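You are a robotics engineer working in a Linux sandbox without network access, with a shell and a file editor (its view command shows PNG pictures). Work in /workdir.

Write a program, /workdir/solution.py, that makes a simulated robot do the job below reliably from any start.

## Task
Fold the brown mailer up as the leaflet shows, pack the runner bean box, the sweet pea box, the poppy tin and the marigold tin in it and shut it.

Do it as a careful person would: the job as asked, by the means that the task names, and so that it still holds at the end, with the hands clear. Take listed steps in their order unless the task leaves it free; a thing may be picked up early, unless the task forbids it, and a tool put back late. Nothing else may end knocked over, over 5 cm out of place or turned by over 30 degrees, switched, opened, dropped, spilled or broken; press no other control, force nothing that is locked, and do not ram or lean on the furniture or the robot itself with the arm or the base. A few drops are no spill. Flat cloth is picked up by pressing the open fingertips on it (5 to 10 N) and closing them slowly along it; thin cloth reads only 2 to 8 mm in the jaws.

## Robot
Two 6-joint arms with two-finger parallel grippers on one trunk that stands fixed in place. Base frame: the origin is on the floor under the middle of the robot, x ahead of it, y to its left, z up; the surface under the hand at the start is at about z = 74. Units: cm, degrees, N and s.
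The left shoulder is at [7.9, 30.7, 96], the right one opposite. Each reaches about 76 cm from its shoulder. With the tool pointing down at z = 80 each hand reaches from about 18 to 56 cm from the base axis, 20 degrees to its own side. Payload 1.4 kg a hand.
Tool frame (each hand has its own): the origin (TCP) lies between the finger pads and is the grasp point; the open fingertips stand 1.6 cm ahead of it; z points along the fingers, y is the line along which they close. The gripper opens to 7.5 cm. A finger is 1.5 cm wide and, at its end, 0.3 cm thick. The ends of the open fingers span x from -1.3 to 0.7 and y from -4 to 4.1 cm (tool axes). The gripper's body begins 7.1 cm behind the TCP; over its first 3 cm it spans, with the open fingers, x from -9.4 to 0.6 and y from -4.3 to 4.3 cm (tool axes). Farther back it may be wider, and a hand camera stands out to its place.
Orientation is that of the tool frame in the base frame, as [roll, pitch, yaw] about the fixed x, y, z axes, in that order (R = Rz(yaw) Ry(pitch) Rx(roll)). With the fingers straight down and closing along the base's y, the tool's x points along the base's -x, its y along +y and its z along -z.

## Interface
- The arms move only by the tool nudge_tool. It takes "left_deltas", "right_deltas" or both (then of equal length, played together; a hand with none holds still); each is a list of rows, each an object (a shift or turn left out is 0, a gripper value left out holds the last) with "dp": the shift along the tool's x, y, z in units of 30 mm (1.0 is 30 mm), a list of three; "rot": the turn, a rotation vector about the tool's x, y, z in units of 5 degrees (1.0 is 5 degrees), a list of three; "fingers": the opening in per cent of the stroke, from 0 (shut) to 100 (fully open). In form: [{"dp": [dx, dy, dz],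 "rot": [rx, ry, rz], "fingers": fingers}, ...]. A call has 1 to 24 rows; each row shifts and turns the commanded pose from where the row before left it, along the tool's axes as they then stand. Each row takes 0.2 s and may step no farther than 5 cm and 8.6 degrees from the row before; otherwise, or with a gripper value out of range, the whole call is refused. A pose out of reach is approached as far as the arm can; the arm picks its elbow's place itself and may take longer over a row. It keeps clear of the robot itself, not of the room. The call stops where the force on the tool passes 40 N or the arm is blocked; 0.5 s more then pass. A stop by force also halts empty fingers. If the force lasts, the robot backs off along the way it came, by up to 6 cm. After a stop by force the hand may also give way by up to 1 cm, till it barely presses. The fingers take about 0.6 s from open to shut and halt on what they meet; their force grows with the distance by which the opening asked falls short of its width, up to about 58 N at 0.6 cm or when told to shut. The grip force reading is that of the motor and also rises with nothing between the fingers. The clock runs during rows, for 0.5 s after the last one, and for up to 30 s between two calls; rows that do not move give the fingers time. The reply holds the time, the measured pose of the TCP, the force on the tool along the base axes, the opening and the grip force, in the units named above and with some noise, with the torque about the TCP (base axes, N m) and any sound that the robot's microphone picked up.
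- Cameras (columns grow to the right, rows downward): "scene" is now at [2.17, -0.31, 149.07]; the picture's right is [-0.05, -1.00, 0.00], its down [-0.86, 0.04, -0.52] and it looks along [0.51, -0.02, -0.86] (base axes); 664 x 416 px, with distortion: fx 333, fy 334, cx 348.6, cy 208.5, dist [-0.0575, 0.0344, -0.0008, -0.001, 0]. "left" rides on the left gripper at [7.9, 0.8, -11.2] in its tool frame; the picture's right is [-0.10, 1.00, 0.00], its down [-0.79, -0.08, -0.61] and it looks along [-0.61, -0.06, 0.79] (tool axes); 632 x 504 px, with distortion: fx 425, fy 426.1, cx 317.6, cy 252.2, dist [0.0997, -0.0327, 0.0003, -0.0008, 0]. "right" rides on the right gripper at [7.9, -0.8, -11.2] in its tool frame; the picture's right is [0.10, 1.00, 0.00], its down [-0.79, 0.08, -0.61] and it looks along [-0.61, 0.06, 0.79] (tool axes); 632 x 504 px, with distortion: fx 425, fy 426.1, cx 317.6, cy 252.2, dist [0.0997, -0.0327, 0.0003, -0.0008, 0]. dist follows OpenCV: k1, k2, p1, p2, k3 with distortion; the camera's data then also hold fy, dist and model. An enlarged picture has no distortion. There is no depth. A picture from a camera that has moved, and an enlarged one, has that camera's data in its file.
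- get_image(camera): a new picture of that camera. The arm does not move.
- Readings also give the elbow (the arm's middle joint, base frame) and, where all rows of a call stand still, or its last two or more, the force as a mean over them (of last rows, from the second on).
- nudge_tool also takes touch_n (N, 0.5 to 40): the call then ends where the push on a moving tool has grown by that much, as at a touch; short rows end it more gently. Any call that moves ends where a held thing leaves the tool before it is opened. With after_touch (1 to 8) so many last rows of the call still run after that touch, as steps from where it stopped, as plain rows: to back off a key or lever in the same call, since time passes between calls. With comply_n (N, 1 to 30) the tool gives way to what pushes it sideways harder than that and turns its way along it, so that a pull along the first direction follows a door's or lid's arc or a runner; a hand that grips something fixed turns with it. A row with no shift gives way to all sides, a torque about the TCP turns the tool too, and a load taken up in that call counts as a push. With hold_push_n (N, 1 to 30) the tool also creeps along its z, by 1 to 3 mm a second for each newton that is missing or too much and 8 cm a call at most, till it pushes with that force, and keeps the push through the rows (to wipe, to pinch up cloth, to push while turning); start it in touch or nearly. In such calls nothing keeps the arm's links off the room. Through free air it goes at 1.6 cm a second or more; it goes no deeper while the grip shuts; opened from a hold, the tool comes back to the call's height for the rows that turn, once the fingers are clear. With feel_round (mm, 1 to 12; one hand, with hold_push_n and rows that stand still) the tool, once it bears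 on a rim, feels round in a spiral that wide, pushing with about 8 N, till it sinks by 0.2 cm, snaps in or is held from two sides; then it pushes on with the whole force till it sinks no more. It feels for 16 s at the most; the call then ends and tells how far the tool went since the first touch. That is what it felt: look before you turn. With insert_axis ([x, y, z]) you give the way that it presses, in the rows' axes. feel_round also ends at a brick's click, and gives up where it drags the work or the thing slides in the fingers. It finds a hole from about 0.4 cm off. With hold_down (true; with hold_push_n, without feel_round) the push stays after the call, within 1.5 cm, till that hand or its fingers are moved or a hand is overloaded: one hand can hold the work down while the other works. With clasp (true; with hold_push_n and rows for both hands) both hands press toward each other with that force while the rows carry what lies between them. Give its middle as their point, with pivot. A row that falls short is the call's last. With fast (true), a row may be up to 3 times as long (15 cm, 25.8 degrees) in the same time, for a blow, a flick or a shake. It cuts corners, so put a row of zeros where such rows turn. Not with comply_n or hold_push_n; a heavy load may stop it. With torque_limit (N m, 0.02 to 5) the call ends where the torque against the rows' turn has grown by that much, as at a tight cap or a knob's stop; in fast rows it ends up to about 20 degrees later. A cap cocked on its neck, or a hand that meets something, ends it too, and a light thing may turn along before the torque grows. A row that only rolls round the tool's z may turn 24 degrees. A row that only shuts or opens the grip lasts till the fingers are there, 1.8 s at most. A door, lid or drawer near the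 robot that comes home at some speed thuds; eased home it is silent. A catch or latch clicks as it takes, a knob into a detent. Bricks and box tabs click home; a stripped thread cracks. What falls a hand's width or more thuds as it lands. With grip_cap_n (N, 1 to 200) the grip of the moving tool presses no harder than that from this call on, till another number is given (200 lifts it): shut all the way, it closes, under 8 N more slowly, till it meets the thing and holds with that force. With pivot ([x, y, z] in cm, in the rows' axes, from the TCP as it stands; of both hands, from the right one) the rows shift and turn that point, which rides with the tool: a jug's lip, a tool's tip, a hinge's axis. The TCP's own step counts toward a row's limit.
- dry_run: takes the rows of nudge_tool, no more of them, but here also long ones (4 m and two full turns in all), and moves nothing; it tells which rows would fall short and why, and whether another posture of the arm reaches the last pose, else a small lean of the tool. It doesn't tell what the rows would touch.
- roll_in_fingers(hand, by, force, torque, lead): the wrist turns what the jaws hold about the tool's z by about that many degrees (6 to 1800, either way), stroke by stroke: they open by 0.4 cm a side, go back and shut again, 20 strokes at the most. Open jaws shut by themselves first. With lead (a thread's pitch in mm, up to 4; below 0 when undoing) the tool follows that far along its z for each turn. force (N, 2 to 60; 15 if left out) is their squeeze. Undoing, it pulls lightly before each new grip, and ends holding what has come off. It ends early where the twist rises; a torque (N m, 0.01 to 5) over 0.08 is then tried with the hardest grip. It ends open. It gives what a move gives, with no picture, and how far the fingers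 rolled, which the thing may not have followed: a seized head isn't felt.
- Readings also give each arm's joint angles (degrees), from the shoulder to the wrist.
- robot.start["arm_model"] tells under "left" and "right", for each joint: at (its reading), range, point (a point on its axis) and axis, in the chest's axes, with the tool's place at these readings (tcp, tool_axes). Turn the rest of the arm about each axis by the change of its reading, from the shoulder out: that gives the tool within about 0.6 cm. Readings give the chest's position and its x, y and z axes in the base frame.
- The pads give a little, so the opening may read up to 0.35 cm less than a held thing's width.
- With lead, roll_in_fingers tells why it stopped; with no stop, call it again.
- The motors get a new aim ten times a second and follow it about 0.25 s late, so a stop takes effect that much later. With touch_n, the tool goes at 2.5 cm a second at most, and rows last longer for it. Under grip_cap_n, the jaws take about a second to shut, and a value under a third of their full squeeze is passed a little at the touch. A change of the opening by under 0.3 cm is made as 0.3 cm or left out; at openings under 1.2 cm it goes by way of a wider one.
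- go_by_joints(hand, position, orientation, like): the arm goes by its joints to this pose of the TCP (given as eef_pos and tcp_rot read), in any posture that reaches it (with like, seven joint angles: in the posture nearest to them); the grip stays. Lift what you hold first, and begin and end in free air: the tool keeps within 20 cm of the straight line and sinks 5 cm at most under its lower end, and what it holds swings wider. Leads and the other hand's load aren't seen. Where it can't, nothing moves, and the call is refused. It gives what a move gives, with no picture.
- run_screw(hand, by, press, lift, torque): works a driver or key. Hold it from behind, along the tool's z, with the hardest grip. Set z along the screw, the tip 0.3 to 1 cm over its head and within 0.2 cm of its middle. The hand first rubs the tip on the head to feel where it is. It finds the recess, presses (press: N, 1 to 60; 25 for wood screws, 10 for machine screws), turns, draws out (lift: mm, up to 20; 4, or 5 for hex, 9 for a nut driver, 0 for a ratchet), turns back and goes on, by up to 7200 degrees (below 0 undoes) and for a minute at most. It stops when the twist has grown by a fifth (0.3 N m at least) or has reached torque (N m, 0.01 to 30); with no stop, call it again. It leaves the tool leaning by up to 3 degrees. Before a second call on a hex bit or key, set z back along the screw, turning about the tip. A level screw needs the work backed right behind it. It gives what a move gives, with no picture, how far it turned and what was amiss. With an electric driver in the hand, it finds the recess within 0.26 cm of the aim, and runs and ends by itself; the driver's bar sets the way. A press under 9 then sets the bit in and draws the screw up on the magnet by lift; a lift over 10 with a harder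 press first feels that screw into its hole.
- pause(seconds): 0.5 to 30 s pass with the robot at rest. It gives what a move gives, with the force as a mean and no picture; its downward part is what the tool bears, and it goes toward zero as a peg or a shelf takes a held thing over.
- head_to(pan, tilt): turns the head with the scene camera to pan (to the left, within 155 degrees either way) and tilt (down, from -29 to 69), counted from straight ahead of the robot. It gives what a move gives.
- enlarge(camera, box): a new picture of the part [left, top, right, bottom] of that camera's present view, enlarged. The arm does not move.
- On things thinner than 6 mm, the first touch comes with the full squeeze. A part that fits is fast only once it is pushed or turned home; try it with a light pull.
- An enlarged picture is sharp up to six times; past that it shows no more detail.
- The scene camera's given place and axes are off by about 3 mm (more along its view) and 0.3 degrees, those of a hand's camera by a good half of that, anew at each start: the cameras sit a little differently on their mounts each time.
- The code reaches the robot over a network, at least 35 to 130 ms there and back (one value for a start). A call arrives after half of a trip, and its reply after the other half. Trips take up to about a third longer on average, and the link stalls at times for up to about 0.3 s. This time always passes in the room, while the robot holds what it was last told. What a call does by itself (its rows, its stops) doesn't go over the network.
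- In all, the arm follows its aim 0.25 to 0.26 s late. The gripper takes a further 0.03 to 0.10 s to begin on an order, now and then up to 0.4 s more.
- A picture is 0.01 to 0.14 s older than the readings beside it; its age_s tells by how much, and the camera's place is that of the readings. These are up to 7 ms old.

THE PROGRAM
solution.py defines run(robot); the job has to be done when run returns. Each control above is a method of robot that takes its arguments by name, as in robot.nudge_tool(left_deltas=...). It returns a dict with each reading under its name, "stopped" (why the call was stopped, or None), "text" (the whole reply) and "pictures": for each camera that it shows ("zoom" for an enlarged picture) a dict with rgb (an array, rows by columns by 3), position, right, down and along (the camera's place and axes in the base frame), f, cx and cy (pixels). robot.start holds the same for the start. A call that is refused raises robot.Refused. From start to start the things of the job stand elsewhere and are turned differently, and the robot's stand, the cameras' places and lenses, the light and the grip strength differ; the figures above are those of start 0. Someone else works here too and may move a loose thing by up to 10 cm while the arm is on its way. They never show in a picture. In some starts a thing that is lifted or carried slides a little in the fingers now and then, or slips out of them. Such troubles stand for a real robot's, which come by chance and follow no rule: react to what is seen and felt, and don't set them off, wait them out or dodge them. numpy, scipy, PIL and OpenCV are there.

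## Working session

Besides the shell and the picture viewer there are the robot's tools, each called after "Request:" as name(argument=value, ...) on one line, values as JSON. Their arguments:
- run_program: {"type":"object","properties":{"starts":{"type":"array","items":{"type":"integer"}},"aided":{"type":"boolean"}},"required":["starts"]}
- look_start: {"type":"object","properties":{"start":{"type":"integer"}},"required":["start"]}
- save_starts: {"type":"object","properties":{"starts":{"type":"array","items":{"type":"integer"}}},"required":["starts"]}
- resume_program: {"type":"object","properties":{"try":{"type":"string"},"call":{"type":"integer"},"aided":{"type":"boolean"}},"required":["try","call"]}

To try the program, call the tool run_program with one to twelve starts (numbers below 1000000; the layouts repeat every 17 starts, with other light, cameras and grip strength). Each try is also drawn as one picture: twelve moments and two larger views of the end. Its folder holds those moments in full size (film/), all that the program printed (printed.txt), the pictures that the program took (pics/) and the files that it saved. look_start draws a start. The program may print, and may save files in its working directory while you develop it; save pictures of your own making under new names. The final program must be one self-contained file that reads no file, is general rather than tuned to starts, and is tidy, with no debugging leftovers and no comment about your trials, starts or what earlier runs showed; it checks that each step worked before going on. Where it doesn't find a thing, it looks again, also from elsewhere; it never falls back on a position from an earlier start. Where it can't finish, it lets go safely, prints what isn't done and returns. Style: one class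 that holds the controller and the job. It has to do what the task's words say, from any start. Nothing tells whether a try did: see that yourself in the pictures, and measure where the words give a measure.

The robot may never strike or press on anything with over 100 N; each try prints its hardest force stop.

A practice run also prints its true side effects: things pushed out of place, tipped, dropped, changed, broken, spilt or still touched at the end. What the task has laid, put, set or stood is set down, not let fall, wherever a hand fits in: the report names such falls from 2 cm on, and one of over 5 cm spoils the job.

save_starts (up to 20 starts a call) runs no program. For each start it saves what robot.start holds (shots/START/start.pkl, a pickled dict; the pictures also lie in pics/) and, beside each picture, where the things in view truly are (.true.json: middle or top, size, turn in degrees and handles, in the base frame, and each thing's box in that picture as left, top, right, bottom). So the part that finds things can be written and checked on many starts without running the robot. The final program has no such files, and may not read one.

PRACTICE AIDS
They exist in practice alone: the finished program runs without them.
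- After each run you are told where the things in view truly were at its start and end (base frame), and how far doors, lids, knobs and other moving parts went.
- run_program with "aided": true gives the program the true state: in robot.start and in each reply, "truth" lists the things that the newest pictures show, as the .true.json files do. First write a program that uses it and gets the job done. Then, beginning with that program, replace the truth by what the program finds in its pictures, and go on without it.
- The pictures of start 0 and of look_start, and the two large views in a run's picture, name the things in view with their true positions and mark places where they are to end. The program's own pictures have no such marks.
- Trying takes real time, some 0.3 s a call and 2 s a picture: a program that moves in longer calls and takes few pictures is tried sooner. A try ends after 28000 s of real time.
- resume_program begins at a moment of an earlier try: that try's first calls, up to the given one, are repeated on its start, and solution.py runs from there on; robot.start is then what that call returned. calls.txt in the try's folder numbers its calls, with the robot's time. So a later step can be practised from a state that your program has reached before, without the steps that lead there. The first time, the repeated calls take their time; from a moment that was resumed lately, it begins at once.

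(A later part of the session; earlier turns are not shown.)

Request:
run_program(starts=[374,375,376,377,378,379,380,381,382,384])

```text
start 374: the program ran to its end; ended at 993 s after 403 calls; force stops 0; side effects: none; picture: runs/141_start374/film.png
truly, at the start (base frame, cm): brown mailer middle [55.4, -15.8, 74.1], turned 89.0 degrees; runner bean box middle [48.2, 15.4, 75.0], turned -145.0 degrees; brown mailer inside top [55.0, -15.8, 74.3], turned 89.0 degrees; sweet pea box middle [37.2, 35.2, 74.9], turned -101.0 degrees; poppy tin middle [38.3, -37.8, 74.8], turned -77.0 degrees; marigold tin middle [47.8, -45.8, 74.8], turned -144.0 degrees; brown mailer tuck flap middle [30.4, -15.3, 74.1], turned to -0.0 degrees (shut 90.0, open 0.0); brown mailer lid middle [38.5, -15.5, 74.1], turned to -0.0 degrees (shut 90.0, open 0.0); brown mailer left lid wing middle [38.1, -26.5, 74.1], turned to 0.0 degrees (shut 90.0, open 0.0); brown mailer back wall middle [46.8, -15.6, 74.1], turned to -0.0 degrees (shut 90.0, open 0.0); brown mailer left back ear middle [46.7, -27.9, 74.1], turned to 0.0 degrees (shut 90.0, open 0.0); brown mailer right lid wing middle [38.6, -4.4, 74.1], turned to 0.0 degrees (shut 90.0, open 0.0); brown mailer right back ear middle [47.3, -3.4, 74.1], turned to 0.0 degrees (shut 90.0, open 0.0); brown mailer left outer wall middle [55.1, -28.8, 74.1], turned to -0.0 degrees (shut 90.0, open 0.0); brown mailer left wall top middle [55.1, -32.1, 74.1], turned to 0.0 degrees (shut 90.0, open 0.0); brown mailer left inner wall middle [55.0, -35.2, 74.1], turned to 0.0 degrees (shut 90.0, open 0.0)
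truly, at the end (base frame, cm): brown mailer middle [40.6, -1.9, 74.1], turned -91.0 degrees; sweet pea box middle [40.9, -4.8, 75.2], turned 178.0 degrees; brown mailer right wall top middle [40.5, -11.7, 80.0], turned to 82.6 degrees (shut 90.0, open 0.0); brown mailer right front ear middle [37.3, -11.6, 76.9], turned to 89.5 degrees (shut 90.0, open 0.0); brown mailer right outer wall middle [40.5, -12.0, 77.1], turned to 89.6 degrees (shut 90.0, open 0.0); brown mailer right inner wall middle [40.5, -11.3, 77.2], turned to 96.6 degrees (shut 90.0, open 0.0); brown mailer right lid wing middle [40.5, -10.6, 77.6], turned to 96.8 degrees (shut 90.0, open 0.0); brown mailer left wall top middle [40.8, 7.9, 80.0], turned to 82.6 degrees (shut 90.0, open 0.0); brown mailer left front ear middle [37.6, 7.9, 76.9], turned to 89.5 degrees (shut 90.0, open 0.0)
truly, parts that move: brown mailer tuck flap turns from 90 (shut) to 0 (open) degrees: -0 at the start, -0 to 116.3 on the way, 88.1 at the end; brown mailer lid turns from 90 (shut) to 0 (open) degrees: -0 at the start, -6.1 to 91.4 on the way, 91.4 at the end; brown mailer left lid wing turns from 90 (shut) to 0 (open) degrees: 0 at the start, 0 to 166.4 on the way, 99.5 at the end; brown mailer back wall turns from 90 (shut) to 0 (open) degrees: -0 at the start, -0 to 145.6 on the way, 91 at the end; brown mailer left back ear turns from 90 (shut) to 0 (open) degrees: 0 at the start, -21.7 to 153 on the way, 89.5 at the end; brown mailer right lid wing turns from 90 (shut) to 0 (open) degrees: 0 at the start, 0 to 165.2 on the way, 96.8 at the end; brown mailer right back ear turns from 90 (shut) to 0 (open) degrees: 0 at the start, -8.9 to 145.2 on the way, 89.5 at the end; brown mailer left outer wall turns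 from 90 (shut) to 0 (open) degrees: -0 at the start, -0.1 to 90.5 on the way, 89.6 at the end
The mailer is folded, packed and shut.

start 375: the program ran to its end; ended at 934 s after 359 calls; force stops 0; side effects: none; picture: runs/141_start375/film.png
truly, at the start (base frame, cm): brown mailer middle [47.0, 2.0, 74.1], turned 14.0 degrees; runner bean box middle [57.6, 47.5, 75.0], turned 133.0 degrees; brown mailer inside top [46.9, 2.4, 74.3], turned 14.0 degrees; sweet pea box middle [44.0, 52.1, 74.9], turned -102.0 degrees; poppy tin middle [45.6, -21.2, 74.8], turned 118.0 degrees; marigold tin middle [64.3, -13.4, 74.8], turned -31.0 degrees; brown mailer left lid wing middle [32.2, 16.0, 74.1], turned to 0.0 degrees (shut 90.0, open 0.0); brown mailer tuck flap middle [41.1, 26.3, 74.1], turned to -0.0 degrees (shut 90.0, open 0.0); brown mailer lid middle [43.0, 18.5, 74.1], turned to -0.0 degrees (shut 90.0, open 0.0); brown mailer left back ear middle [33.1, 7.3, 74.1], turned to 0.0 degrees (shut 90.0, open 0.0); brown mailer back wall middle [45.0, 10.3, 74.1], turned to -0.0 degrees (shut 90.0, open 0.0); brown mailer right lid wing middle [53.8, 21.1, 74.1], turned to 0.0 degrees (shut 90.0, open 0.0); brown mailer left outer wall middle [34.3, -1.0, 74.1], turned to -0.0 degrees (shut 90.0, open 0.0); brown mailer left wall top middle [31.2, -1.8, 74.1], turned to -0.0 degrees (shut 90.0, open 0.0); brown mailer left inner wall middle [28.1, -2.5, 74.1], turned to -0.0 degrees (shut 90.0, open 0.0); brown mailer right back ear middle [56.9, 13.0, 74.1], turned to 0.0 degrees (shut 90.0, open 0.0)
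truly, at the end (base frame, cm): brown mailer middle [41.3, 6.1, 74.1], turned -89.0 degrees; sweet pea box middle [42.0, 2.9, 75.2], turned 179.0 degrees; brown mailer left wall top middle [41.2, 15.9, 80.0], turned to 83.5 degrees (shut 90.0, open 0.0); brown mailer left front ear middle [38.0, 15.8, 77.0], turned to 89.5 degrees (shut 90.0, open 0.0); brown mailer left outer wall middle [41.2, 16.2, 77.1], turned to 89.6 degrees (shut 90.0, open 0.0); brown mailer left inner wall middle [41.2, 15.5, 77.2], turned to 95.7 degrees (shut 90.0, open 0.0); brown mailer left lid wing middle [41.2, 14.7, 77.6], turned to 99.8 degrees (shut 90.0, open 0.0)
truly, parts that move: brown mailer left lid wing turns from 90 (shut) to 0 (open) degrees: 0 at the start, 0 to 167 on the way, 99.8 at the end; brown mailer tuck flap turns from 90 (shut) to 0 (open) degrees: -0 at the start, -0 to 116.3 on the way, 88.4 at the end; brown mailer lid turns from 90 (shut) to 0 (open) degrees: -0 at the start, -7.3 to 91.2 on the way, 91.2 at the end; brown mailer left back ear turns from 90 (shut) to 0 (open) degrees: 0 at the start, -18.5 to 153.9 on the way, 89.5 at the end; brown mailer back wall turns from 90 (shut) to 0 (open) degrees: -0 at the start, -0 to 144.2 on the way, 91.2 at the end; brown mailer right lid wing turns from 90 (shut) to 0 (open) degrees: 0 at the start, 0 to 166.4 on the way, 99.7 at the end; brown mailer left outer wall turns from 90 (shut) to 0 (open) degrees: -0 at the start, -0 to 90.5 on the way, 89.6 at the end; brown mailer left wall top turns from 90 (shut) to 0 (open) degrees: -0 at the start, -0 to 98.9 on the way, 83.5 at the end
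The mailer is folded, packed and shut.

start 376: the program ran to its end; ended at 978 s after 374 calls; force stops 0; side effects: none; picture: runs/141_start376/film.png
truly, at the start (base frame, cm): brown mailer middle [32.7, -10.1, 74.1], turned -87.0 degrees; runner bean box middle [51.4, 31.8, 75.0], turned -116.0 degrees; brown mailer inside top [33.1, -10.1, 74.3], turned -87.0 degrees; sweet pea box middle [47.2, 10.4, 74.9], turned 110.0 degrees; poppy tin middle [40.0, -43.3, 74.8], turned 119.0 degrees; marigold tin middle [48.1, -28.1, 74.8], turned 106.0 degrees; brown mailer right inner wall middle [33.7, -29.5, 74.1], turned to 0.0 degrees (shut 90.0, open 0.0); brown mailer right wall top middle [33.5, -26.3, 74.1], turned to 0.0 degrees (shut 90.0, open 0.0); brown mailer left inner wall middle [31.6, 9.3, 74.1], turned to 0.0 degrees (shut 90.0, open 0.0); brown mailer right outer wall middle [33.4, -23.1, 74.1], turned to -0.0 degrees (shut 90.0, open 0.0); brown mailer right front ear middle [24.9, -22.8, 74.1], turned to -0.0 degrees (shut 90.0, open 0.0); drain plate middle [34.0, 76.5, 74.9], turned -90.0 degrees; brown mailer left wall top middle [31.8, 6.1, 74.1], turned to 0.0 degrees (shut 90.0, open 0.0); brown mailer right back ear middle [41.7, -21.9, 74.1], turned to 0.0 degrees (shut 90.0, open 0.0)
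truly, at the end (base frame, cm): brown mailer middle [40.5, -4.4, 74.1], turned -84.0 degrees; sweet pea box middle [40.7, -7.3, 75.2], turned -176.0 degrees; drain plate middle [34.0, 76.5, 74.9], turned -90.0 degrees; brown mailer right wall top middle [41.5, -14.1, 80.0], turned to 82.5 degrees (shut 90.0, open 0.0); brown mailer right front ear middle [38.3, -14.4, 77.0], turned to 89.5 degrees (shut 90.0, open 0.0); brown mailer right outer wall middle [41.5, -14.4, 77.1], turned to 89.6 degrees (shut 90.0, open 0.0); brown mailer right inner wall middle [41.5, -13.7, 77.2], turned to 96.8 degrees (shut 90.0, open 0.0); brown mailer right lid wing middle [41.4, -13.0, 77.6], turned to 96.9 degrees (shut 90.0, open 0.0); pressing disc middle [48.0, 77.0, 75.4], turned -90.0 degrees
truly, parts that move: brown mailer right inner wall turns from 90 (shut) to 0 (open) degrees: 0 at the start, 0 to 109.6 on the way, 96.8 at the end; brown mailer right wall top turns from 90 (shut) to 0 (open) degrees: 0 at the start, 0 to 96 on the way, 82.5 at the end; brown mailer left inner wall turns from 90 (shut) to 0 (open) degrees: 0 at the start, -1.5 to 106.5 on the way, 96.1 at the end; brown mailer right outer wall turns from 90 (shut) to 0 (open) degrees: -0 at the start, -0 to 90.8 on the way, 89.6 at the end; brown mailer right front ear turns from 90 (shut) to 0 (open) degrees: -0 at the start, -17.7 to 169 on the way, 89.5 at the end; brown mailer left wall top turns from 90 (shut) to 0 (open) degrees: 0 at the start, -2.8 to 98.6 on the way, 83.2 at the end; brown mailer right back ear turns from 90 (shut) to 0 (open) degrees: 0 at the start, -6.1 to 152.5 on the way, 89.5 at the end; brown mailer right lid wing turns from 90 (shut) to 0 (open) degrees: 0 at the start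, 0 to 165.3 on the way, 96.9 at the end
The mailer is folded, packed and shut.

start 377: the program ran to its end; ended at 1012 s after 394 calls; force stops 0; side effects: none; picture: runs/141_start377/film.png
truly, at the start (base frame, cm): brown mailer middle [42.8, -4.8, 74.1], turned 15.0 degrees; runner bean box middle [44.5, 31.6, 75.0], turned -125.0 degrees; brown mailer inside top [42.7, -4.4, 74.3], turned 15.0 degrees; sweet pea box middle [24.1, 35.1, 74.9], turned -125.0 degrees; poppy tin middle [36.2, -25.3, 74.8], turned 72.0 degrees; marigold tin middle [29.0, -36.9, 74.8], turned 46.0 degrees; brown mailer left front ear middle [33.1, -16.0, 74.1], turned to -0.0 degrees (shut 90.0, open 0.0); brown mailer left outer wall middle [30.2, -8.1, 74.1], turned to -0.0 degrees (shut 90.0, open 0.0); brown mailer front wall middle [45.0, -13.0, 74.1], turned to 0.0 degrees (shut 90.0, open 0.0); brown mailer left wall top middle [27.1, -8.9, 74.1], turned to 0.0 degrees (shut 90.0, open 0.0); brown mailer left lid wing middle [27.8, 8.9, 74.1], turned to 0.0 degrees (shut 90.0, open 0.0); brown mailer lid middle [38.5, 11.6, 74.1], turned to -0.0 degrees (shut 90.0, open 0.0); brown mailer left inner wall middle [24.0, -9.7, 74.1], turned to 0.0 degrees (shut 90.0, open 0.0); brown mailer tuck flap middle [36.5, 19.4, 74.1], turned to -0.0 degrees (shut 90.0, open 0.0); brown mailer left back ear middle [28.8, 0.2, 74.1], turned to 0.0 degrees (shut 90.0, open 0.0); brown mailer back wall middle [40.6, 3.5, 74.1], turned to -0.0 degrees (shut 90.0, open 0.0)
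truly, at the end (base frame, cm): brown mailer middle [41.3, 0.7, 74.1], turned -90.0 degrees; sweet pea box middle [41.7, -2.3, 75.2], turned 177.0 degrees; brown mailer left wall top middle [41.4, 10.5, 80.0], turned to 83.7 degrees (shut 90.0, open 0.0); brown mailer left front ear middle [38.2, 10.5, 77.0], turned to 89.5 degrees (shut 90.0, open 0.0); brown mailer left outer wall middle [41.4, 10.8, 77.1], turned to 89.6 degrees (shut 90.0, open 0.0); brown mailer left inner wall middle [41.4, 10.1, 77.2], turned to 95.6 degrees (shut 90.0, open 0.0); brown mailer right wall top middle [41.3, -9.0, 80.0], turned to 82.4 degrees (shut 90.0, open 0.0); brown mailer left lid wing middle [41.5, 9.3, 77.6], turned to 99.4 degrees (shut 90.0, open 0.0); brown mailer right front ear middle [38.1, -9.0, 77.0], turned to 89.5 degrees (shut 90.0, open 0.0); brown mailer right outer wall middle [41.2, -9.4, 77.1], turned to 89.6 degrees (shut 90.0, open 0.0)
truly, parts that move: brown mailer left front ear turns from 90 (shut) to 0 (open) degrees: -0 at the start, -25.6 to 172 on the way, 89.5 at the end; brown mailer left outer wall turns from 90 (shut) to 0 (open) degrees: -0 at the start, -0 to 90.7 on the way, 89.6 at the end; brown mailer front wall turns from 90 (shut) to 0 (open) degrees: 0 at the start, 0 to 147.1 on the way, 89.2 at the end; brown mailer left wall top turns from 90 (shut) to 0 (open) degrees: 0 at the start, 0 to 98.7 on the way, 83.7 at the end; brown mailer left lid wing turns from 90 (shut) to 0 (open) degrees: 0 at the start, 0 to 166.1 on the way, 99.4 at the end; brown mailer lid turns from 90 (shut) to 0 (open) degrees: -0 at the start, -6.7 to 91.3 on the way, 91.3 at the end; brown mailer left inner wall turns from 90 (shut) to 0 (open)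 degrees: 0 at the start, 0 to 102.8 on the way, 95.6 at the end; brown mailer tuck flap turns from 90 (shut) to 0 (open) degrees: -0 at the start, -0 to 116.3 on the way, 88.3 at the end
The mailer is folded, packed and shut.

start 378: the program ran to its end; ended at 1011 s after 385 calls; force stops 0; side effects: none; picture: runs/141_start378/film.png
truly, at the start (base frame, cm): brown mailer middle [41.8, 10.0, 74.1], turned -134.0 degrees; runner bean box middle [48.0, 46.3, 75.0], turned -160.0 degrees; brown mailer inside top [42.1, 9.7, 74.3], turned -134.0 degrees; sweet pea box middle [28.2, 48.2, 74.9], turned -8.0 degrees; poppy tin middle [57.1, -27.7, 74.8], turned -115.0 degrees; marigold tin middle [37.2, -20.2, 74.8], turned -13.0 degrees; brown mailer right inner wall middle [28.4, -4.0, 74.1], turned to 0.0 degrees (shut 90.0, open 0.0); brown mailer right wall top middle [30.6, -1.7, 74.1], turned to 0.0 degrees (shut 90.0, open 0.0); brown mailer right outer wall middle [32.8, 0.6, 74.1], turned to -0.0 degrees (shut 90.0, open 0.0); brown mailer right front ear middle [27.3, 7.0, 74.1], turned to -0.0 degrees (shut 90.0, open 0.0); brown mailer right back ear middle [39.4, -4.7, 74.1], turned to 0.0 degrees (shut 90.0, open 0.0); brown mailer front wall middle [35.7, 15.9, 74.1], turned to 0.0 degrees (shut 90.0, open 0.0); brown mailer left front ear middle [44.2, 24.6, 74.1], turned to -0.0 degrees (shut 90.0, open 0.0); brown mailer right lid wing middle [46.4, -9.8, 74.1], turned to 0.0 degrees (shut 90.0, open 0.0); brown mailer back wall middle [48.0, 4.0, 74.1], turned to -0.0 degrees (shut 90.0, open 0.0); brown mailer left outer wall middle [50.8, 19.3, 74.1], turned to -0.0 degrees (shut 90.0, open 0.0)
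truly, at the end (base frame, cm): brown mailer middle [41.6, 4.2, 74.1], turned -90.0 degrees; sweet pea box middle [42.1, 1.3, 75.2], turned 7.0 degrees; brown mailer left wall top middle [41.7, 14.0, 80.0], turned to 82.6 degrees (shut 90.0, open 0.0); brown mailer left front ear middle [38.5, 14.0, 76.9], turned to 89.5 degrees (shut 90.0, open 0.0); brown mailer left outer wall middle [41.7, 14.3, 77.1], turned to 89.6 degrees (shut 90.0, open 0.0); brown mailer left inner wall middle [41.7, 13.6, 77.2], turned to 96.6 degrees (shut 90.0, open 0.0); brown mailer left lid wing middle [41.8, 12.9, 77.6], turned to 97.5 degrees (shut 90.0, open 0.0)
truly, parts that move: brown mailer right inner wall turns from 90 (shut) to 0 (open) degrees: 0 at the start, 0 to 108.6 on the way, 95.9 at the end; brown mailer right wall top turns from 90 (shut) to 0 (open) degrees: 0 at the start, 0 to 98.2 on the way, 83.4 at the end; brown mailer right outer wall turns from 90 (shut) to 0 (open) degrees: -0 at the start, -0 to 90.6 on the way, 89.6 at the end; brown mailer right front ear turns from 90 (shut) to 0 (open) degrees: -0 at the start, -17.9 to 165.7 on the way, 89.5 at the end; brown mailer right back ear turns from 90 (shut) to 0 (open) degrees: 0 at the start, -18.9 to 152.7 on the way, 89.5 at the end; brown mailer front wall turns from 90 (shut) to 0 (open) degrees: 0 at the start, 0 to 144.3 on the way, 89.3 at the end; brown mailer left front ear turns from 90 (shut) to 0 (open) degrees: -0 at the start, -16.7 to 158.5 on the way, 89.5 at the end; brown mailer right lid wing turns from 90 (shut) to 0 (open) degrees: 0 at the start, 0 to 166.4 on the way, 99.6 at the end
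The mailer is folded, packed and shut.

start 379: the program ran to its end; ended at 743 s after 322 calls; force stops 0; side effects: none; picture: runs/141_start379/film.png
truly, at the start (base frame, cm): brown mailer middle [44.4, 10.1, 74.1], turned -32.0 degrees; runner bean box middle [50.3, 44.9, 75.0], turned 175.0 degrees; brown mailer inside top [44.6, 10.5, 74.3], turned -32.0 degrees; sweet pea box middle [34.1, 42.3, 74.9], turned -149.0 degrees; poppy tin middle [52.3, -28.1, 74.8], turned 91.0 degrees; marigold tin middle [51.0, -16.0, 74.8], turned 45.0 degrees; brown mailer left inner wall middle [28.1, 20.6, 74.1], turned to 0.0 degrees (shut 90.0, open 0.0); brown mailer left wall top middle [30.7, 18.9, 74.1], turned to 0.0 degrees (shut 90.0, open 0.0); brown mailer left outer wall middle [33.5, 17.1, 74.1], turned to -0.0 degrees (shut 90.0, open 0.0); brown mailer left back ear middle [38.6, 23.8, 74.1], turned to 0.0 degrees (shut 90.0, open 0.0); brown mailer left lid wing middle [44.2, 30.5, 74.1], turned to 0.0 degrees (shut 90.0, open 0.0); brown mailer left front ear middle [29.6, 9.6, 74.1], turned to -0.0 degrees (shut 90.0, open 0.0); brown mailer back wall middle [49.0, 17.4, 74.1], turned to -0.0 degrees (shut 90.0, open 0.0); brown mailer lid middle [53.5, 24.4, 74.1], turned to -0.0 degrees (shut 90.0, open 0.0); brown mailer front wall middle [39.9, 3.0, 74.1], turned to 0.0 degrees (shut 90.0, open 0.0); brown mailer tuck flap middle [57.8, 31.2, 74.1], turned to -0.0 degrees (shut 90.0, open 0.0)
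truly, at the end (base frame, cm): brown mailer middle [45.0, -14.2, 74.1], turned -82.0 degrees; runner bean box middle [44.6, -10.1, 75.3], turned -173.0 degrees; brown mailer inside top [45.4, -14.2, 74.3], turned -82.0 degrees; sweet pea box middle [43.9, -1.5, 74.9], turned -172.0 degrees; poppy tin middle [37.7, -43.2, 74.8], turned -23.0 degrees; marigold tin middle [51.7, -43.2, 74.8], turned -16.0 degrees; brown mailer right front ear middle [43.2, -24.4, 76.9], turned to 89.5 degrees (shut 90.0, open 0.0); brown mailer right wall top middle [46.4, -23.9, 80.0], turned to 83.6 degrees (shut 90.0, open 0.0); brown mailer right lid wing middle [52.2, -24.4, 85.5], turned to 0.3 degrees (shut 90.0, open 0.0); brown mailer right outer wall middle [46.4, -24.2, 77.1], turned to 89.5 degrees (shut 90.0, open 0.0); brown mailer right inner wall middle [46.3, -23.5, 77.2], turned to 95.6 degrees (shut 90.0, open 0.0); brown mailer front wall middle [39.4, -15.1, 77.0], turned to 89.5 degrees (shut 90.0, open 0.0); brown mailer tuck flap middle [50.7, -13.4, 93.5], turned to 0.7 degrees (shut 90.0, open 0.0); brown mailer lid middle [50.6, -13.4, 85.4], turned to -0.2 degrees (shut 90.0, open 0.0)
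truly, parts that move: brown mailer left inner wall turns from 90 (shut) to 0 (open) degrees: 0 at the start, 0 to 105.8 on the way, 95.8 at the end; brown mailer left wall top turns from 90 (shut) to 0 (open) degrees: 0 at the start, 0 to 98.7 on the way, 83.5 at the end; brown mailer left outer wall turns from 90 (shut) to 0 (open) degrees: -0 at the start, -0 to 90.4 on the way, 89.5 at the end; brown mailer left back ear turns from 90 (shut) to 0 (open) degrees: 0 at the start, -18.6 to 148.9 on the way, 89.5 at the end; brown mailer left lid wing turns from 90 (shut) to 0 (open) degrees: 0 at the start, 0 to 1.1 on the way, 0.1 at the end; brown mailer left front ear turns from 90 (shut) to 0 (open) degrees: -0 at the start, -12.2 to 155.4 on the way, 89.5 at the end; brown mailer back wall turns from 90 (shut) to 0 (open) degrees: -0 at the start, -0 to 144.3 on the way, 89.7 at the end; brown mailer lid turns from 90 (shut) to 0 (open) degrees: -0 at the start, -1 to 1.6 on the way, -0.2 at the end
Stopped, as the sweet pea box is out of reach. Not done: packing the seeds; bending the wings and the flap in; shutting the lid.

start 380: the program ran to its end; ended at 1026 s after 403 calls; force stops 0; side effects: none; picture: runs/141_start380/film.png
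truly, at the start (base frame, cm): brown mailer middle [46.3, -3.5, 74.1], turned -104.0 degrees; runner bean box middle [61.3, 25.4, 75.0], turned -72.0 degrees; brown mailer inside top [46.7, -3.6, 74.3], turned -104.0 degrees; sweet pea box middle [38.4, 27.0, 74.9], turned -17.0 degrees; poppy tin middle [58.5, -40.3, 74.8], turned -125.0 degrees; marigold tin middle [50.7, -28.8, 74.8], turned -82.0 degrees; brown mailer left front ear middle [41.1, 10.4, 74.1], turned to -0.0 degrees (shut 90.0, open 0.0); brown mailer front wall middle [38.1, -1.4, 74.1], turned to 0.0 degrees (shut 90.0, open 0.0); brown mailer left outer wall middle [49.5, 9.1, 74.1], turned to -0.0 degrees (shut 90.0, open 0.0); brown mailer left wall top middle [50.3, 12.3, 74.1], turned to 0.0 degrees (shut 90.0, open 0.0); brown mailer left inner wall middle [51.1, 15.4, 74.1], turned to 0.0 degrees (shut 90.0, open 0.0); brown mailer right front ear middle [35.2, -13.3, 74.1], turned to -0.0 degrees (shut 90.0, open 0.0); brown mailer left back ear middle [57.5, 6.3, 74.1], turned to 0.0 degrees (shut 90.0, open 0.0); brown mailer back wall middle [54.6, -5.6, 74.1], turned to -0.0 degrees (shut 90.0, open 0.0); brown mailer right outer wall middle [43.2, -16.1, 74.1], turned to -0.0 degrees (shut 90.0, open 0.0); brown mailer right wall top middle [42.4, -19.2, 74.1], turned to 0.0 degrees (shut 90.0, open 0.0)
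truly, at the end (base frame, cm): brown mailer middle [40.7, -0.6, 74.1], turned -90.0 degrees; sweet pea box middle [40.9, -3.6, 75.2], turned -1.0 degrees; brown mailer right wall top middle [40.7, -10.3, 80.0], turned to 82.2 degrees (shut 90.0, open 0.0); brown mailer right front ear middle [37.5, -10.3, 77.0], turned to 89.5 degrees (shut 90.0, open 0.0); brown mailer right outer wall middle [40.7, -10.7, 77.1], turned to 89.6 degrees (shut 90.0, open 0.0); brown mailer left wall top middle [40.8, 9.2, 80.0], turned to 80.7 degrees (shut 90.0, open 0.0); brown mailer left front ear middle [37.6, 9.2, 77.0], turned to 89.6 degrees (shut 90.0, open 0.0); brown mailer right inner wall middle [40.7, -9.9, 77.2], turned to 97.0 degrees (shut 90.0, open 0.0); brown mailer right lid wing middle [40.7, -9.1, 77.6], turned to 99.7 degrees (shut 90.0, open 0.0); brown mailer left outer wall middle [40.8, 9.5, 77.1], turned to 89.6 degrees (shut 90.0, open 0.0); brown mailer left inner wall middle [40.8, 8.8, 77.2], turned to 98.5 degrees (shut 90.0, open 0.0)
truly, parts that move: brown mailer left front ear turns from 90 (shut) to 0 (open) degrees: -0 at the start, -12.4 to 172 on the way, 89.6 at the end; brown mailer front wall turns from 90 (shut) to 0 (open) degrees: 0 at the start, 0 to 143.2 on the way, 89.2 at the end; brown mailer left outer wall turns from 90 (shut) to 0 (open) degrees: -0 at the start, -0 to 90.4 on the way, 89.6 at the end; brown mailer left wall top turns from 90 (shut) to 0 (open) degrees: 0 at the start, 0 to 98.5 on the way, 80.7 at the end; brown mailer left inner wall turns from 90 (shut) to 0 (open) degrees: 0 at the start, 0 to 107 on the way, 98.5 at the end; brown mailer right front ear turns from 90 (shut) to 0 (open) degrees: -0 at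 the start, -14.4 to 164.1 on the way, 89.5 at the end; brown mailer left back ear turns from 90 (shut) to 0 (open) degrees: 0 at the start, -6.5 to 150.8 on the way, 89.5 at the end; brown mailer back wall turns from 90 (shut) to 0 (open) degrees: -0 at the start, -0 to 143.9 on the way, 91.2 at the end
The mailer is folded, packed and shut.

start 381: the program ran to its end; ended at 963 s after 385 calls; force stops 0; side effects: none; picture: runs/141_start381/film.png
truly, at the start (base frame, cm): brown mailer middle [46.2, -4.8, 74.1], turned -161.0 degrees; runner bean box middle [40.8, 14.5, 75.0], turned 20.0 degrees; brown mailer inside top [46.3, -5.2, 74.3], turned -161.0 degrees; sweet pea box middle [44.5, 27.7, 74.9], turned 178.0 degrees; poppy tin middle [39.0, -46.4, 74.8], turned 137.0 degrees; marigold tin middle [35.0, -33.7, 74.8], turned -121.0 degrees; brown mailer right back ear middle [37.3, -16.7, 74.1], turned to 0.0 degrees (shut 90.0, open 0.0); brown mailer right lid wing middle [41.2, -24.5, 74.1], turned to 0.0 degrees (shut 90.0, open 0.0); brown mailer right inner wall middle [27.8, -11.1, 74.1], turned to 0.0 degrees (shut 90.0, open 0.0); brown mailer right wall top middle [30.8, -10.1, 74.1], turned to 0.0 degrees (shut 90.0, open 0.0); brown mailer right outer wall middle [33.9, -9.0, 74.1], turned to -0.0 degrees (shut 90.0, open 0.0); brown mailer lid middle [51.6, -20.9, 74.1], turned to -0.0 degrees (shut 90.0, open 0.0); brown mailer back wall middle [48.9, -12.9, 74.1], turned to -0.0 degrees (shut 90.0, open 0.0); brown mailer tuck flap middle [54.2, -28.5, 74.1], turned to -0.0 degrees (shut 90.0, open 0.0); brown mailer right front ear middle [31.9, -0.8, 74.1], turned to -0.0 degrees (shut 90.0, open 0.0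); brown mailer front wall middle [43.4, 3.2, 74.1], turned to 0.0 degrees (shut 90.0, open 0.0)
truly, at the end (base frame, cm): brown mailer middle [40.9, -4.4, 74.1], turned -85.0 degrees; sweet pea box middle [41.4, -7.3, 75.2], turned -176.0 degrees; brown mailer right wall top middle [41.8, -14.1, 80.0], turned to 82.9 degrees (shut 90.0, open 0.0); brown mailer right front ear middle [38.6, -14.4, 76.9], turned to 89.5 degrees (shut 90.0, open 0.0); drain plate middle [39.0, 76.5, 74.9], turned -90.0 degrees; brown mailer right outer wall middle [41.8, -14.5, 77.1], turned to 89.6 degrees (shut 90.0, open 0.0); brown mailer right inner wall middle [41.7, -13.8, 77.2], turned to 96.3 degrees (shut 90.0, open 0.0); brown mailer right lid wing middle [41.7, -13.0, 77.6], turned to 99.7 degrees (shut 90.0, open 0.0)
truly, parts that move: brown mailer right back ear turns from 90 (shut) to 0 (open) degrees: 0 at the start, -19.6 to 146.9 on the way, 89.5 at the end; brown mailer right lid wing turns from 90 (shut) to 0 (open) degrees: 0 at the start, 0 to 166.5 on the way, 99.7 at the end; brown mailer right inner wall turns from 90 (shut) to 0 (open) degrees: 0 at the start, 0 to 109.6 on the way, 96.3 at the end; brown mailer right wall top turns from 90 (shut) to 0 (open) degrees: 0 at the start, -0.1 to 96.8 on the way, 82.9 at the end; brown mailer right outer wall turns from 90 (shut) to 0 (open) degrees: -0 at the start, -0 to 90.5 on the way, 89.6 at the end; brown mailer lid turns from 90 (shut) to 0 (open) degrees: -0 at the start, -6.1 to 91.5 on the way, 91.5 at the end; brown mailer back wall turns from 90 (shut) to 0 (open) degrees: -0 at the start, -0 to 144.7 on the way, 90.9 at the end; brown mailer tuck flap turns from 90 (shut) to 0 (open) degrees: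 -0 at the start, -0 to 116.2 on the way, 88 at the end
The mailer is folded, packed and shut.

start 382: the program ran to its end; ended at 919 s after 352 calls; force stops 0; side effects: none; picture: runs/141_start382/film.png
truly, at the start (base frame, cm): brown mailer middle [39.4, -6.9, 74.1], turned -82.0 degrees; runner bean box middle [50.6, 17.7, 75.0], turned -42.0 degrees; brown mailer inside top [39.8, -6.8, 74.3], turned -82.0 degrees; sweet pea box middle [30.8, 37.5, 74.9], turned 104.0 degrees; poppy tin middle [44.0, -43.9, 74.8], turned 118.0 degrees; brown mailer right front ear middle [32.7, -20.1, 74.1], turned to -0.0 degrees (shut 90.0, open 0.0); brown mailer right outer wall middle [41.2, -19.7, 74.1], turned to -0.0 degrees (shut 90.0, open 0.0); brown mailer right wall top middle [41.6, -22.9, 74.1], turned to 0.0 degrees (shut 90.0, open 0.0); brown mailer right inner wall middle [42.0, -26.1, 74.1], turned to 0.0 degrees (shut 90.0, open 0.0); brown mailer front wall middle [31.0, -8.0, 74.1], turned to 0.0 degrees (shut 90.0, open 0.0); brown mailer right back ear middle [49.4, -17.8, 74.1], turned to 0.0 degrees (shut 90.0, open 0.0); brown mailer back wall middle [47.9, -5.7, 74.1], turned to -0.0 degrees (shut 90.0, open 0.0); brown mailer right lid wing middle [57.8, -15.5, 74.1], turned to 0.0 degrees (shut 90.0, open 0.0); brown mailer left front ear middle [29.4, 4.1, 74.1], turned to -0.0 degrees (shut 90.0, open 0.0); brown mailer left outer wall middle [37.7, 6.0, 74.1], turned to -0.0 degrees (shut 90.0, open 0.0); brown mailer lid middle [56.2, -4.6, 74.1], turned to -0.0 degrees (shut 90.0, open 0.0)
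truly, at the end (base frame, cm): brown mailer middle [40.7, -1.8, 74.1], turned -84.0 degrees; sweet pea box middle [41.1, -4.5, 75.2], turned 4.0 degrees; brown mailer right wall top middle [41.7, -11.5, 80.0], turned to 82.6 degrees (shut 90.0, open 0.0); brown mailer right front ear middle [38.5, -11.8, 77.0], turned to 89.5 degrees (shut 90.0, open 0.0); brown mailer right outer wall middle [41.7, -11.9, 77.1], turned to 89.6 degrees (shut 90.0, open 0.0); brown mailer right inner wall middle [41.6, -11.1, 77.2], turned to 96.7 degrees (shut 90.0, open 0.0); brown mailer right lid wing middle [41.6, -10.4, 77.6], turned to 99.2 degrees (shut 90.0, open 0.0); drain plate middle [39.0, 81.5, 74.9], turned -90.0 degrees; brown mailer left wall top middle [39.7, 7.9, 80.0], turned to 82.7 degrees (shut 90.0, open 0.0)
truly, parts that move: brown mailer right front ear turns from 90 (shut) to 0 (open) degrees: -0 at the start, -20.1 to 171.2 on the way, 89.5 at the end; brown mailer right outer wall turns from 90 (shut) to 0 (open) degrees: -0 at the start, -0 to 90.8 on the way, 89.6 at the end; brown mailer right wall top turns from 90 (shut) to 0 (open) degrees: 0 at the start, 0 to 96.8 on the way, 82.6 at the end; brown mailer right inner wall turns from 90 (shut) to 0 (open) degrees: 0 at the start, 0 to 110.4 on the way, 96.7 at the end; brown mailer front wall turns from 90 (shut) to 0 (open) degrees: 0 at the start, 0 to 145.6 on the way, 89.1 at the end; brown mailer right back ear turns from 90 (shut) to 0 (open) degrees: 0 at the start, -7.2 to 153.4 on the way, 89.5 at the end; brown mailer back wall turns from 90 (shut) to 0 (open) degrees: -0 at the start, -0 to 144.2 on the way, 91.3 at the end; brown mailer right lid wing turns from 90 (shut) to 0 (open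) degrees: 0 at the start, 0 to 166 on the way, 99.2 at the end
The mailer is folded, packed and shut.

start 384: the program ran to its end; ended at 1052 s after 425 calls; force stops 0; side effects: none; picture: runs/141_start384/film.png
truly, at the start (base frame, cm): brown mailer middle [45.4, 3.2, 74.1], turned 100.0 degrees; runner bean box middle [41.2, 34.9, 75.0], turned 108.0 degrees; brown mailer inside top [45.0, 3.1, 74.3], turned 100.0 degrees; sweet pea box middle [55.4, 42.5, 74.9], turned -108.0 degrees; poppy tin middle [33.5, -25.6, 74.8], turned -87.0 degrees; brown mailer left lid wing middle [30.5, -10.6, 74.1], turned to 0.0 degrees (shut 90.0, open 0.0); brown mailer right inner wall middle [42.1, 22.3, 74.1], turned to 0.0 degrees (shut 90.0, open 0.0); brown mailer right wall top middle [42.6, 19.2, 74.1], turned to 0.0 degrees (shut 90.0, open 0.0); brown mailer left back ear middle [39.1, -10.3, 74.1], turned to 0.0 degrees (shut 90.0, open 0.0); brown mailer right back ear middle [35.0, 13.8, 74.1], turned to 0.0 degrees (shut 90.0, open 0.0); brown mailer right outer wall middle [43.2, 16.0, 74.1], turned to -0.0 degrees (shut 90.0, open 0.0); brown mailer lid middle [28.7, 0.3, 74.1], turned to -0.0 degrees (shut 90.0, open 0.0); brown mailer right lid wing middle [26.7, 11.2, 74.1], turned to 0.0 degrees (shut 90.0, open 0.0); brown mailer back wall middle [36.9, 1.7, 74.1], turned to -0.0 degrees (shut 90.0, open 0.0); brown mailer left outer wall middle [47.6, -9.6, 74.1], turned to -0.0 degrees (shut 90.0, open 0.0); brown mailer tuck flap middle [20.8, -1.0, 74.1], turned to -0.0 degrees (shut 90.0, open 0.0)
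truly, at the end (base frame, cm): brown mailer middle [39.1, 4.6, 74.1], turned -93.0 degrees; sweet pea box middle [39.2, 1.5, 75.2], turned 175.0 degrees; brown mailer left wall top middle [39.7, 14.3, 80.0], turned to 83.1 degrees (shut 90.0, open 0.0); brown mailer left front ear middle [36.5, 14.5, 76.9], turned to 89.5 degrees (shut 90.0, open 0.0); brown mailer left outer wall middle [39.7, 14.7, 77.1], turned to 89.6 degrees (shut 90.0, open 0.0); brown mailer left inner wall middle [39.6, 13.9, 77.2], turned to 96.2 degrees (shut 90.0, open 0.0); brown mailer left lid wing middle [39.7, 13.3, 77.6], turned to 96.5 degrees (shut 90.0, open 0.0)
truly, parts that move: brown mailer left lid wing turns from 90 (shut) to 0 (open) degrees: 0 at the start, 0 to 166.1 on the way, 96.5 at the end; brown mailer right inner wall turns from 90 (shut) to 0 (open) degrees: 0 at the start, 0 to 110.8 on the way, 96 at the end; brown mailer right wall top turns from 90 (shut) to 0 (open) degrees: 0 at the start, 0 to 96.2 on the way, 83.2 at the end; brown mailer left back ear turns from 90 (shut) to 0 (open) degrees: 0 at the start, -1 to 157.8 on the way, 89.5 at the end; brown mailer right back ear turns from 90 (shut) to 0 (open) degrees: 0 at the start, -14.1 to 154 on the way, 89.5 at the end; brown mailer right outer wall turns from 90 (shut) to 0 (open) degrees: -0 at the start, -0 to 90.6 on the way, 89.6 at the end; brown mailer lid turns from 90 (shut) to 0 (open) degrees: -0 at the start, -7.2 to 91.5 on the way, 91.5 at the end; brown mailer right lid wing turns from 90 (shut) to 0 (open) degrees: 0 at the start, 0 to 166.2 on the way, 96.5 at the end
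The mailer is folded, packed and shut.
```

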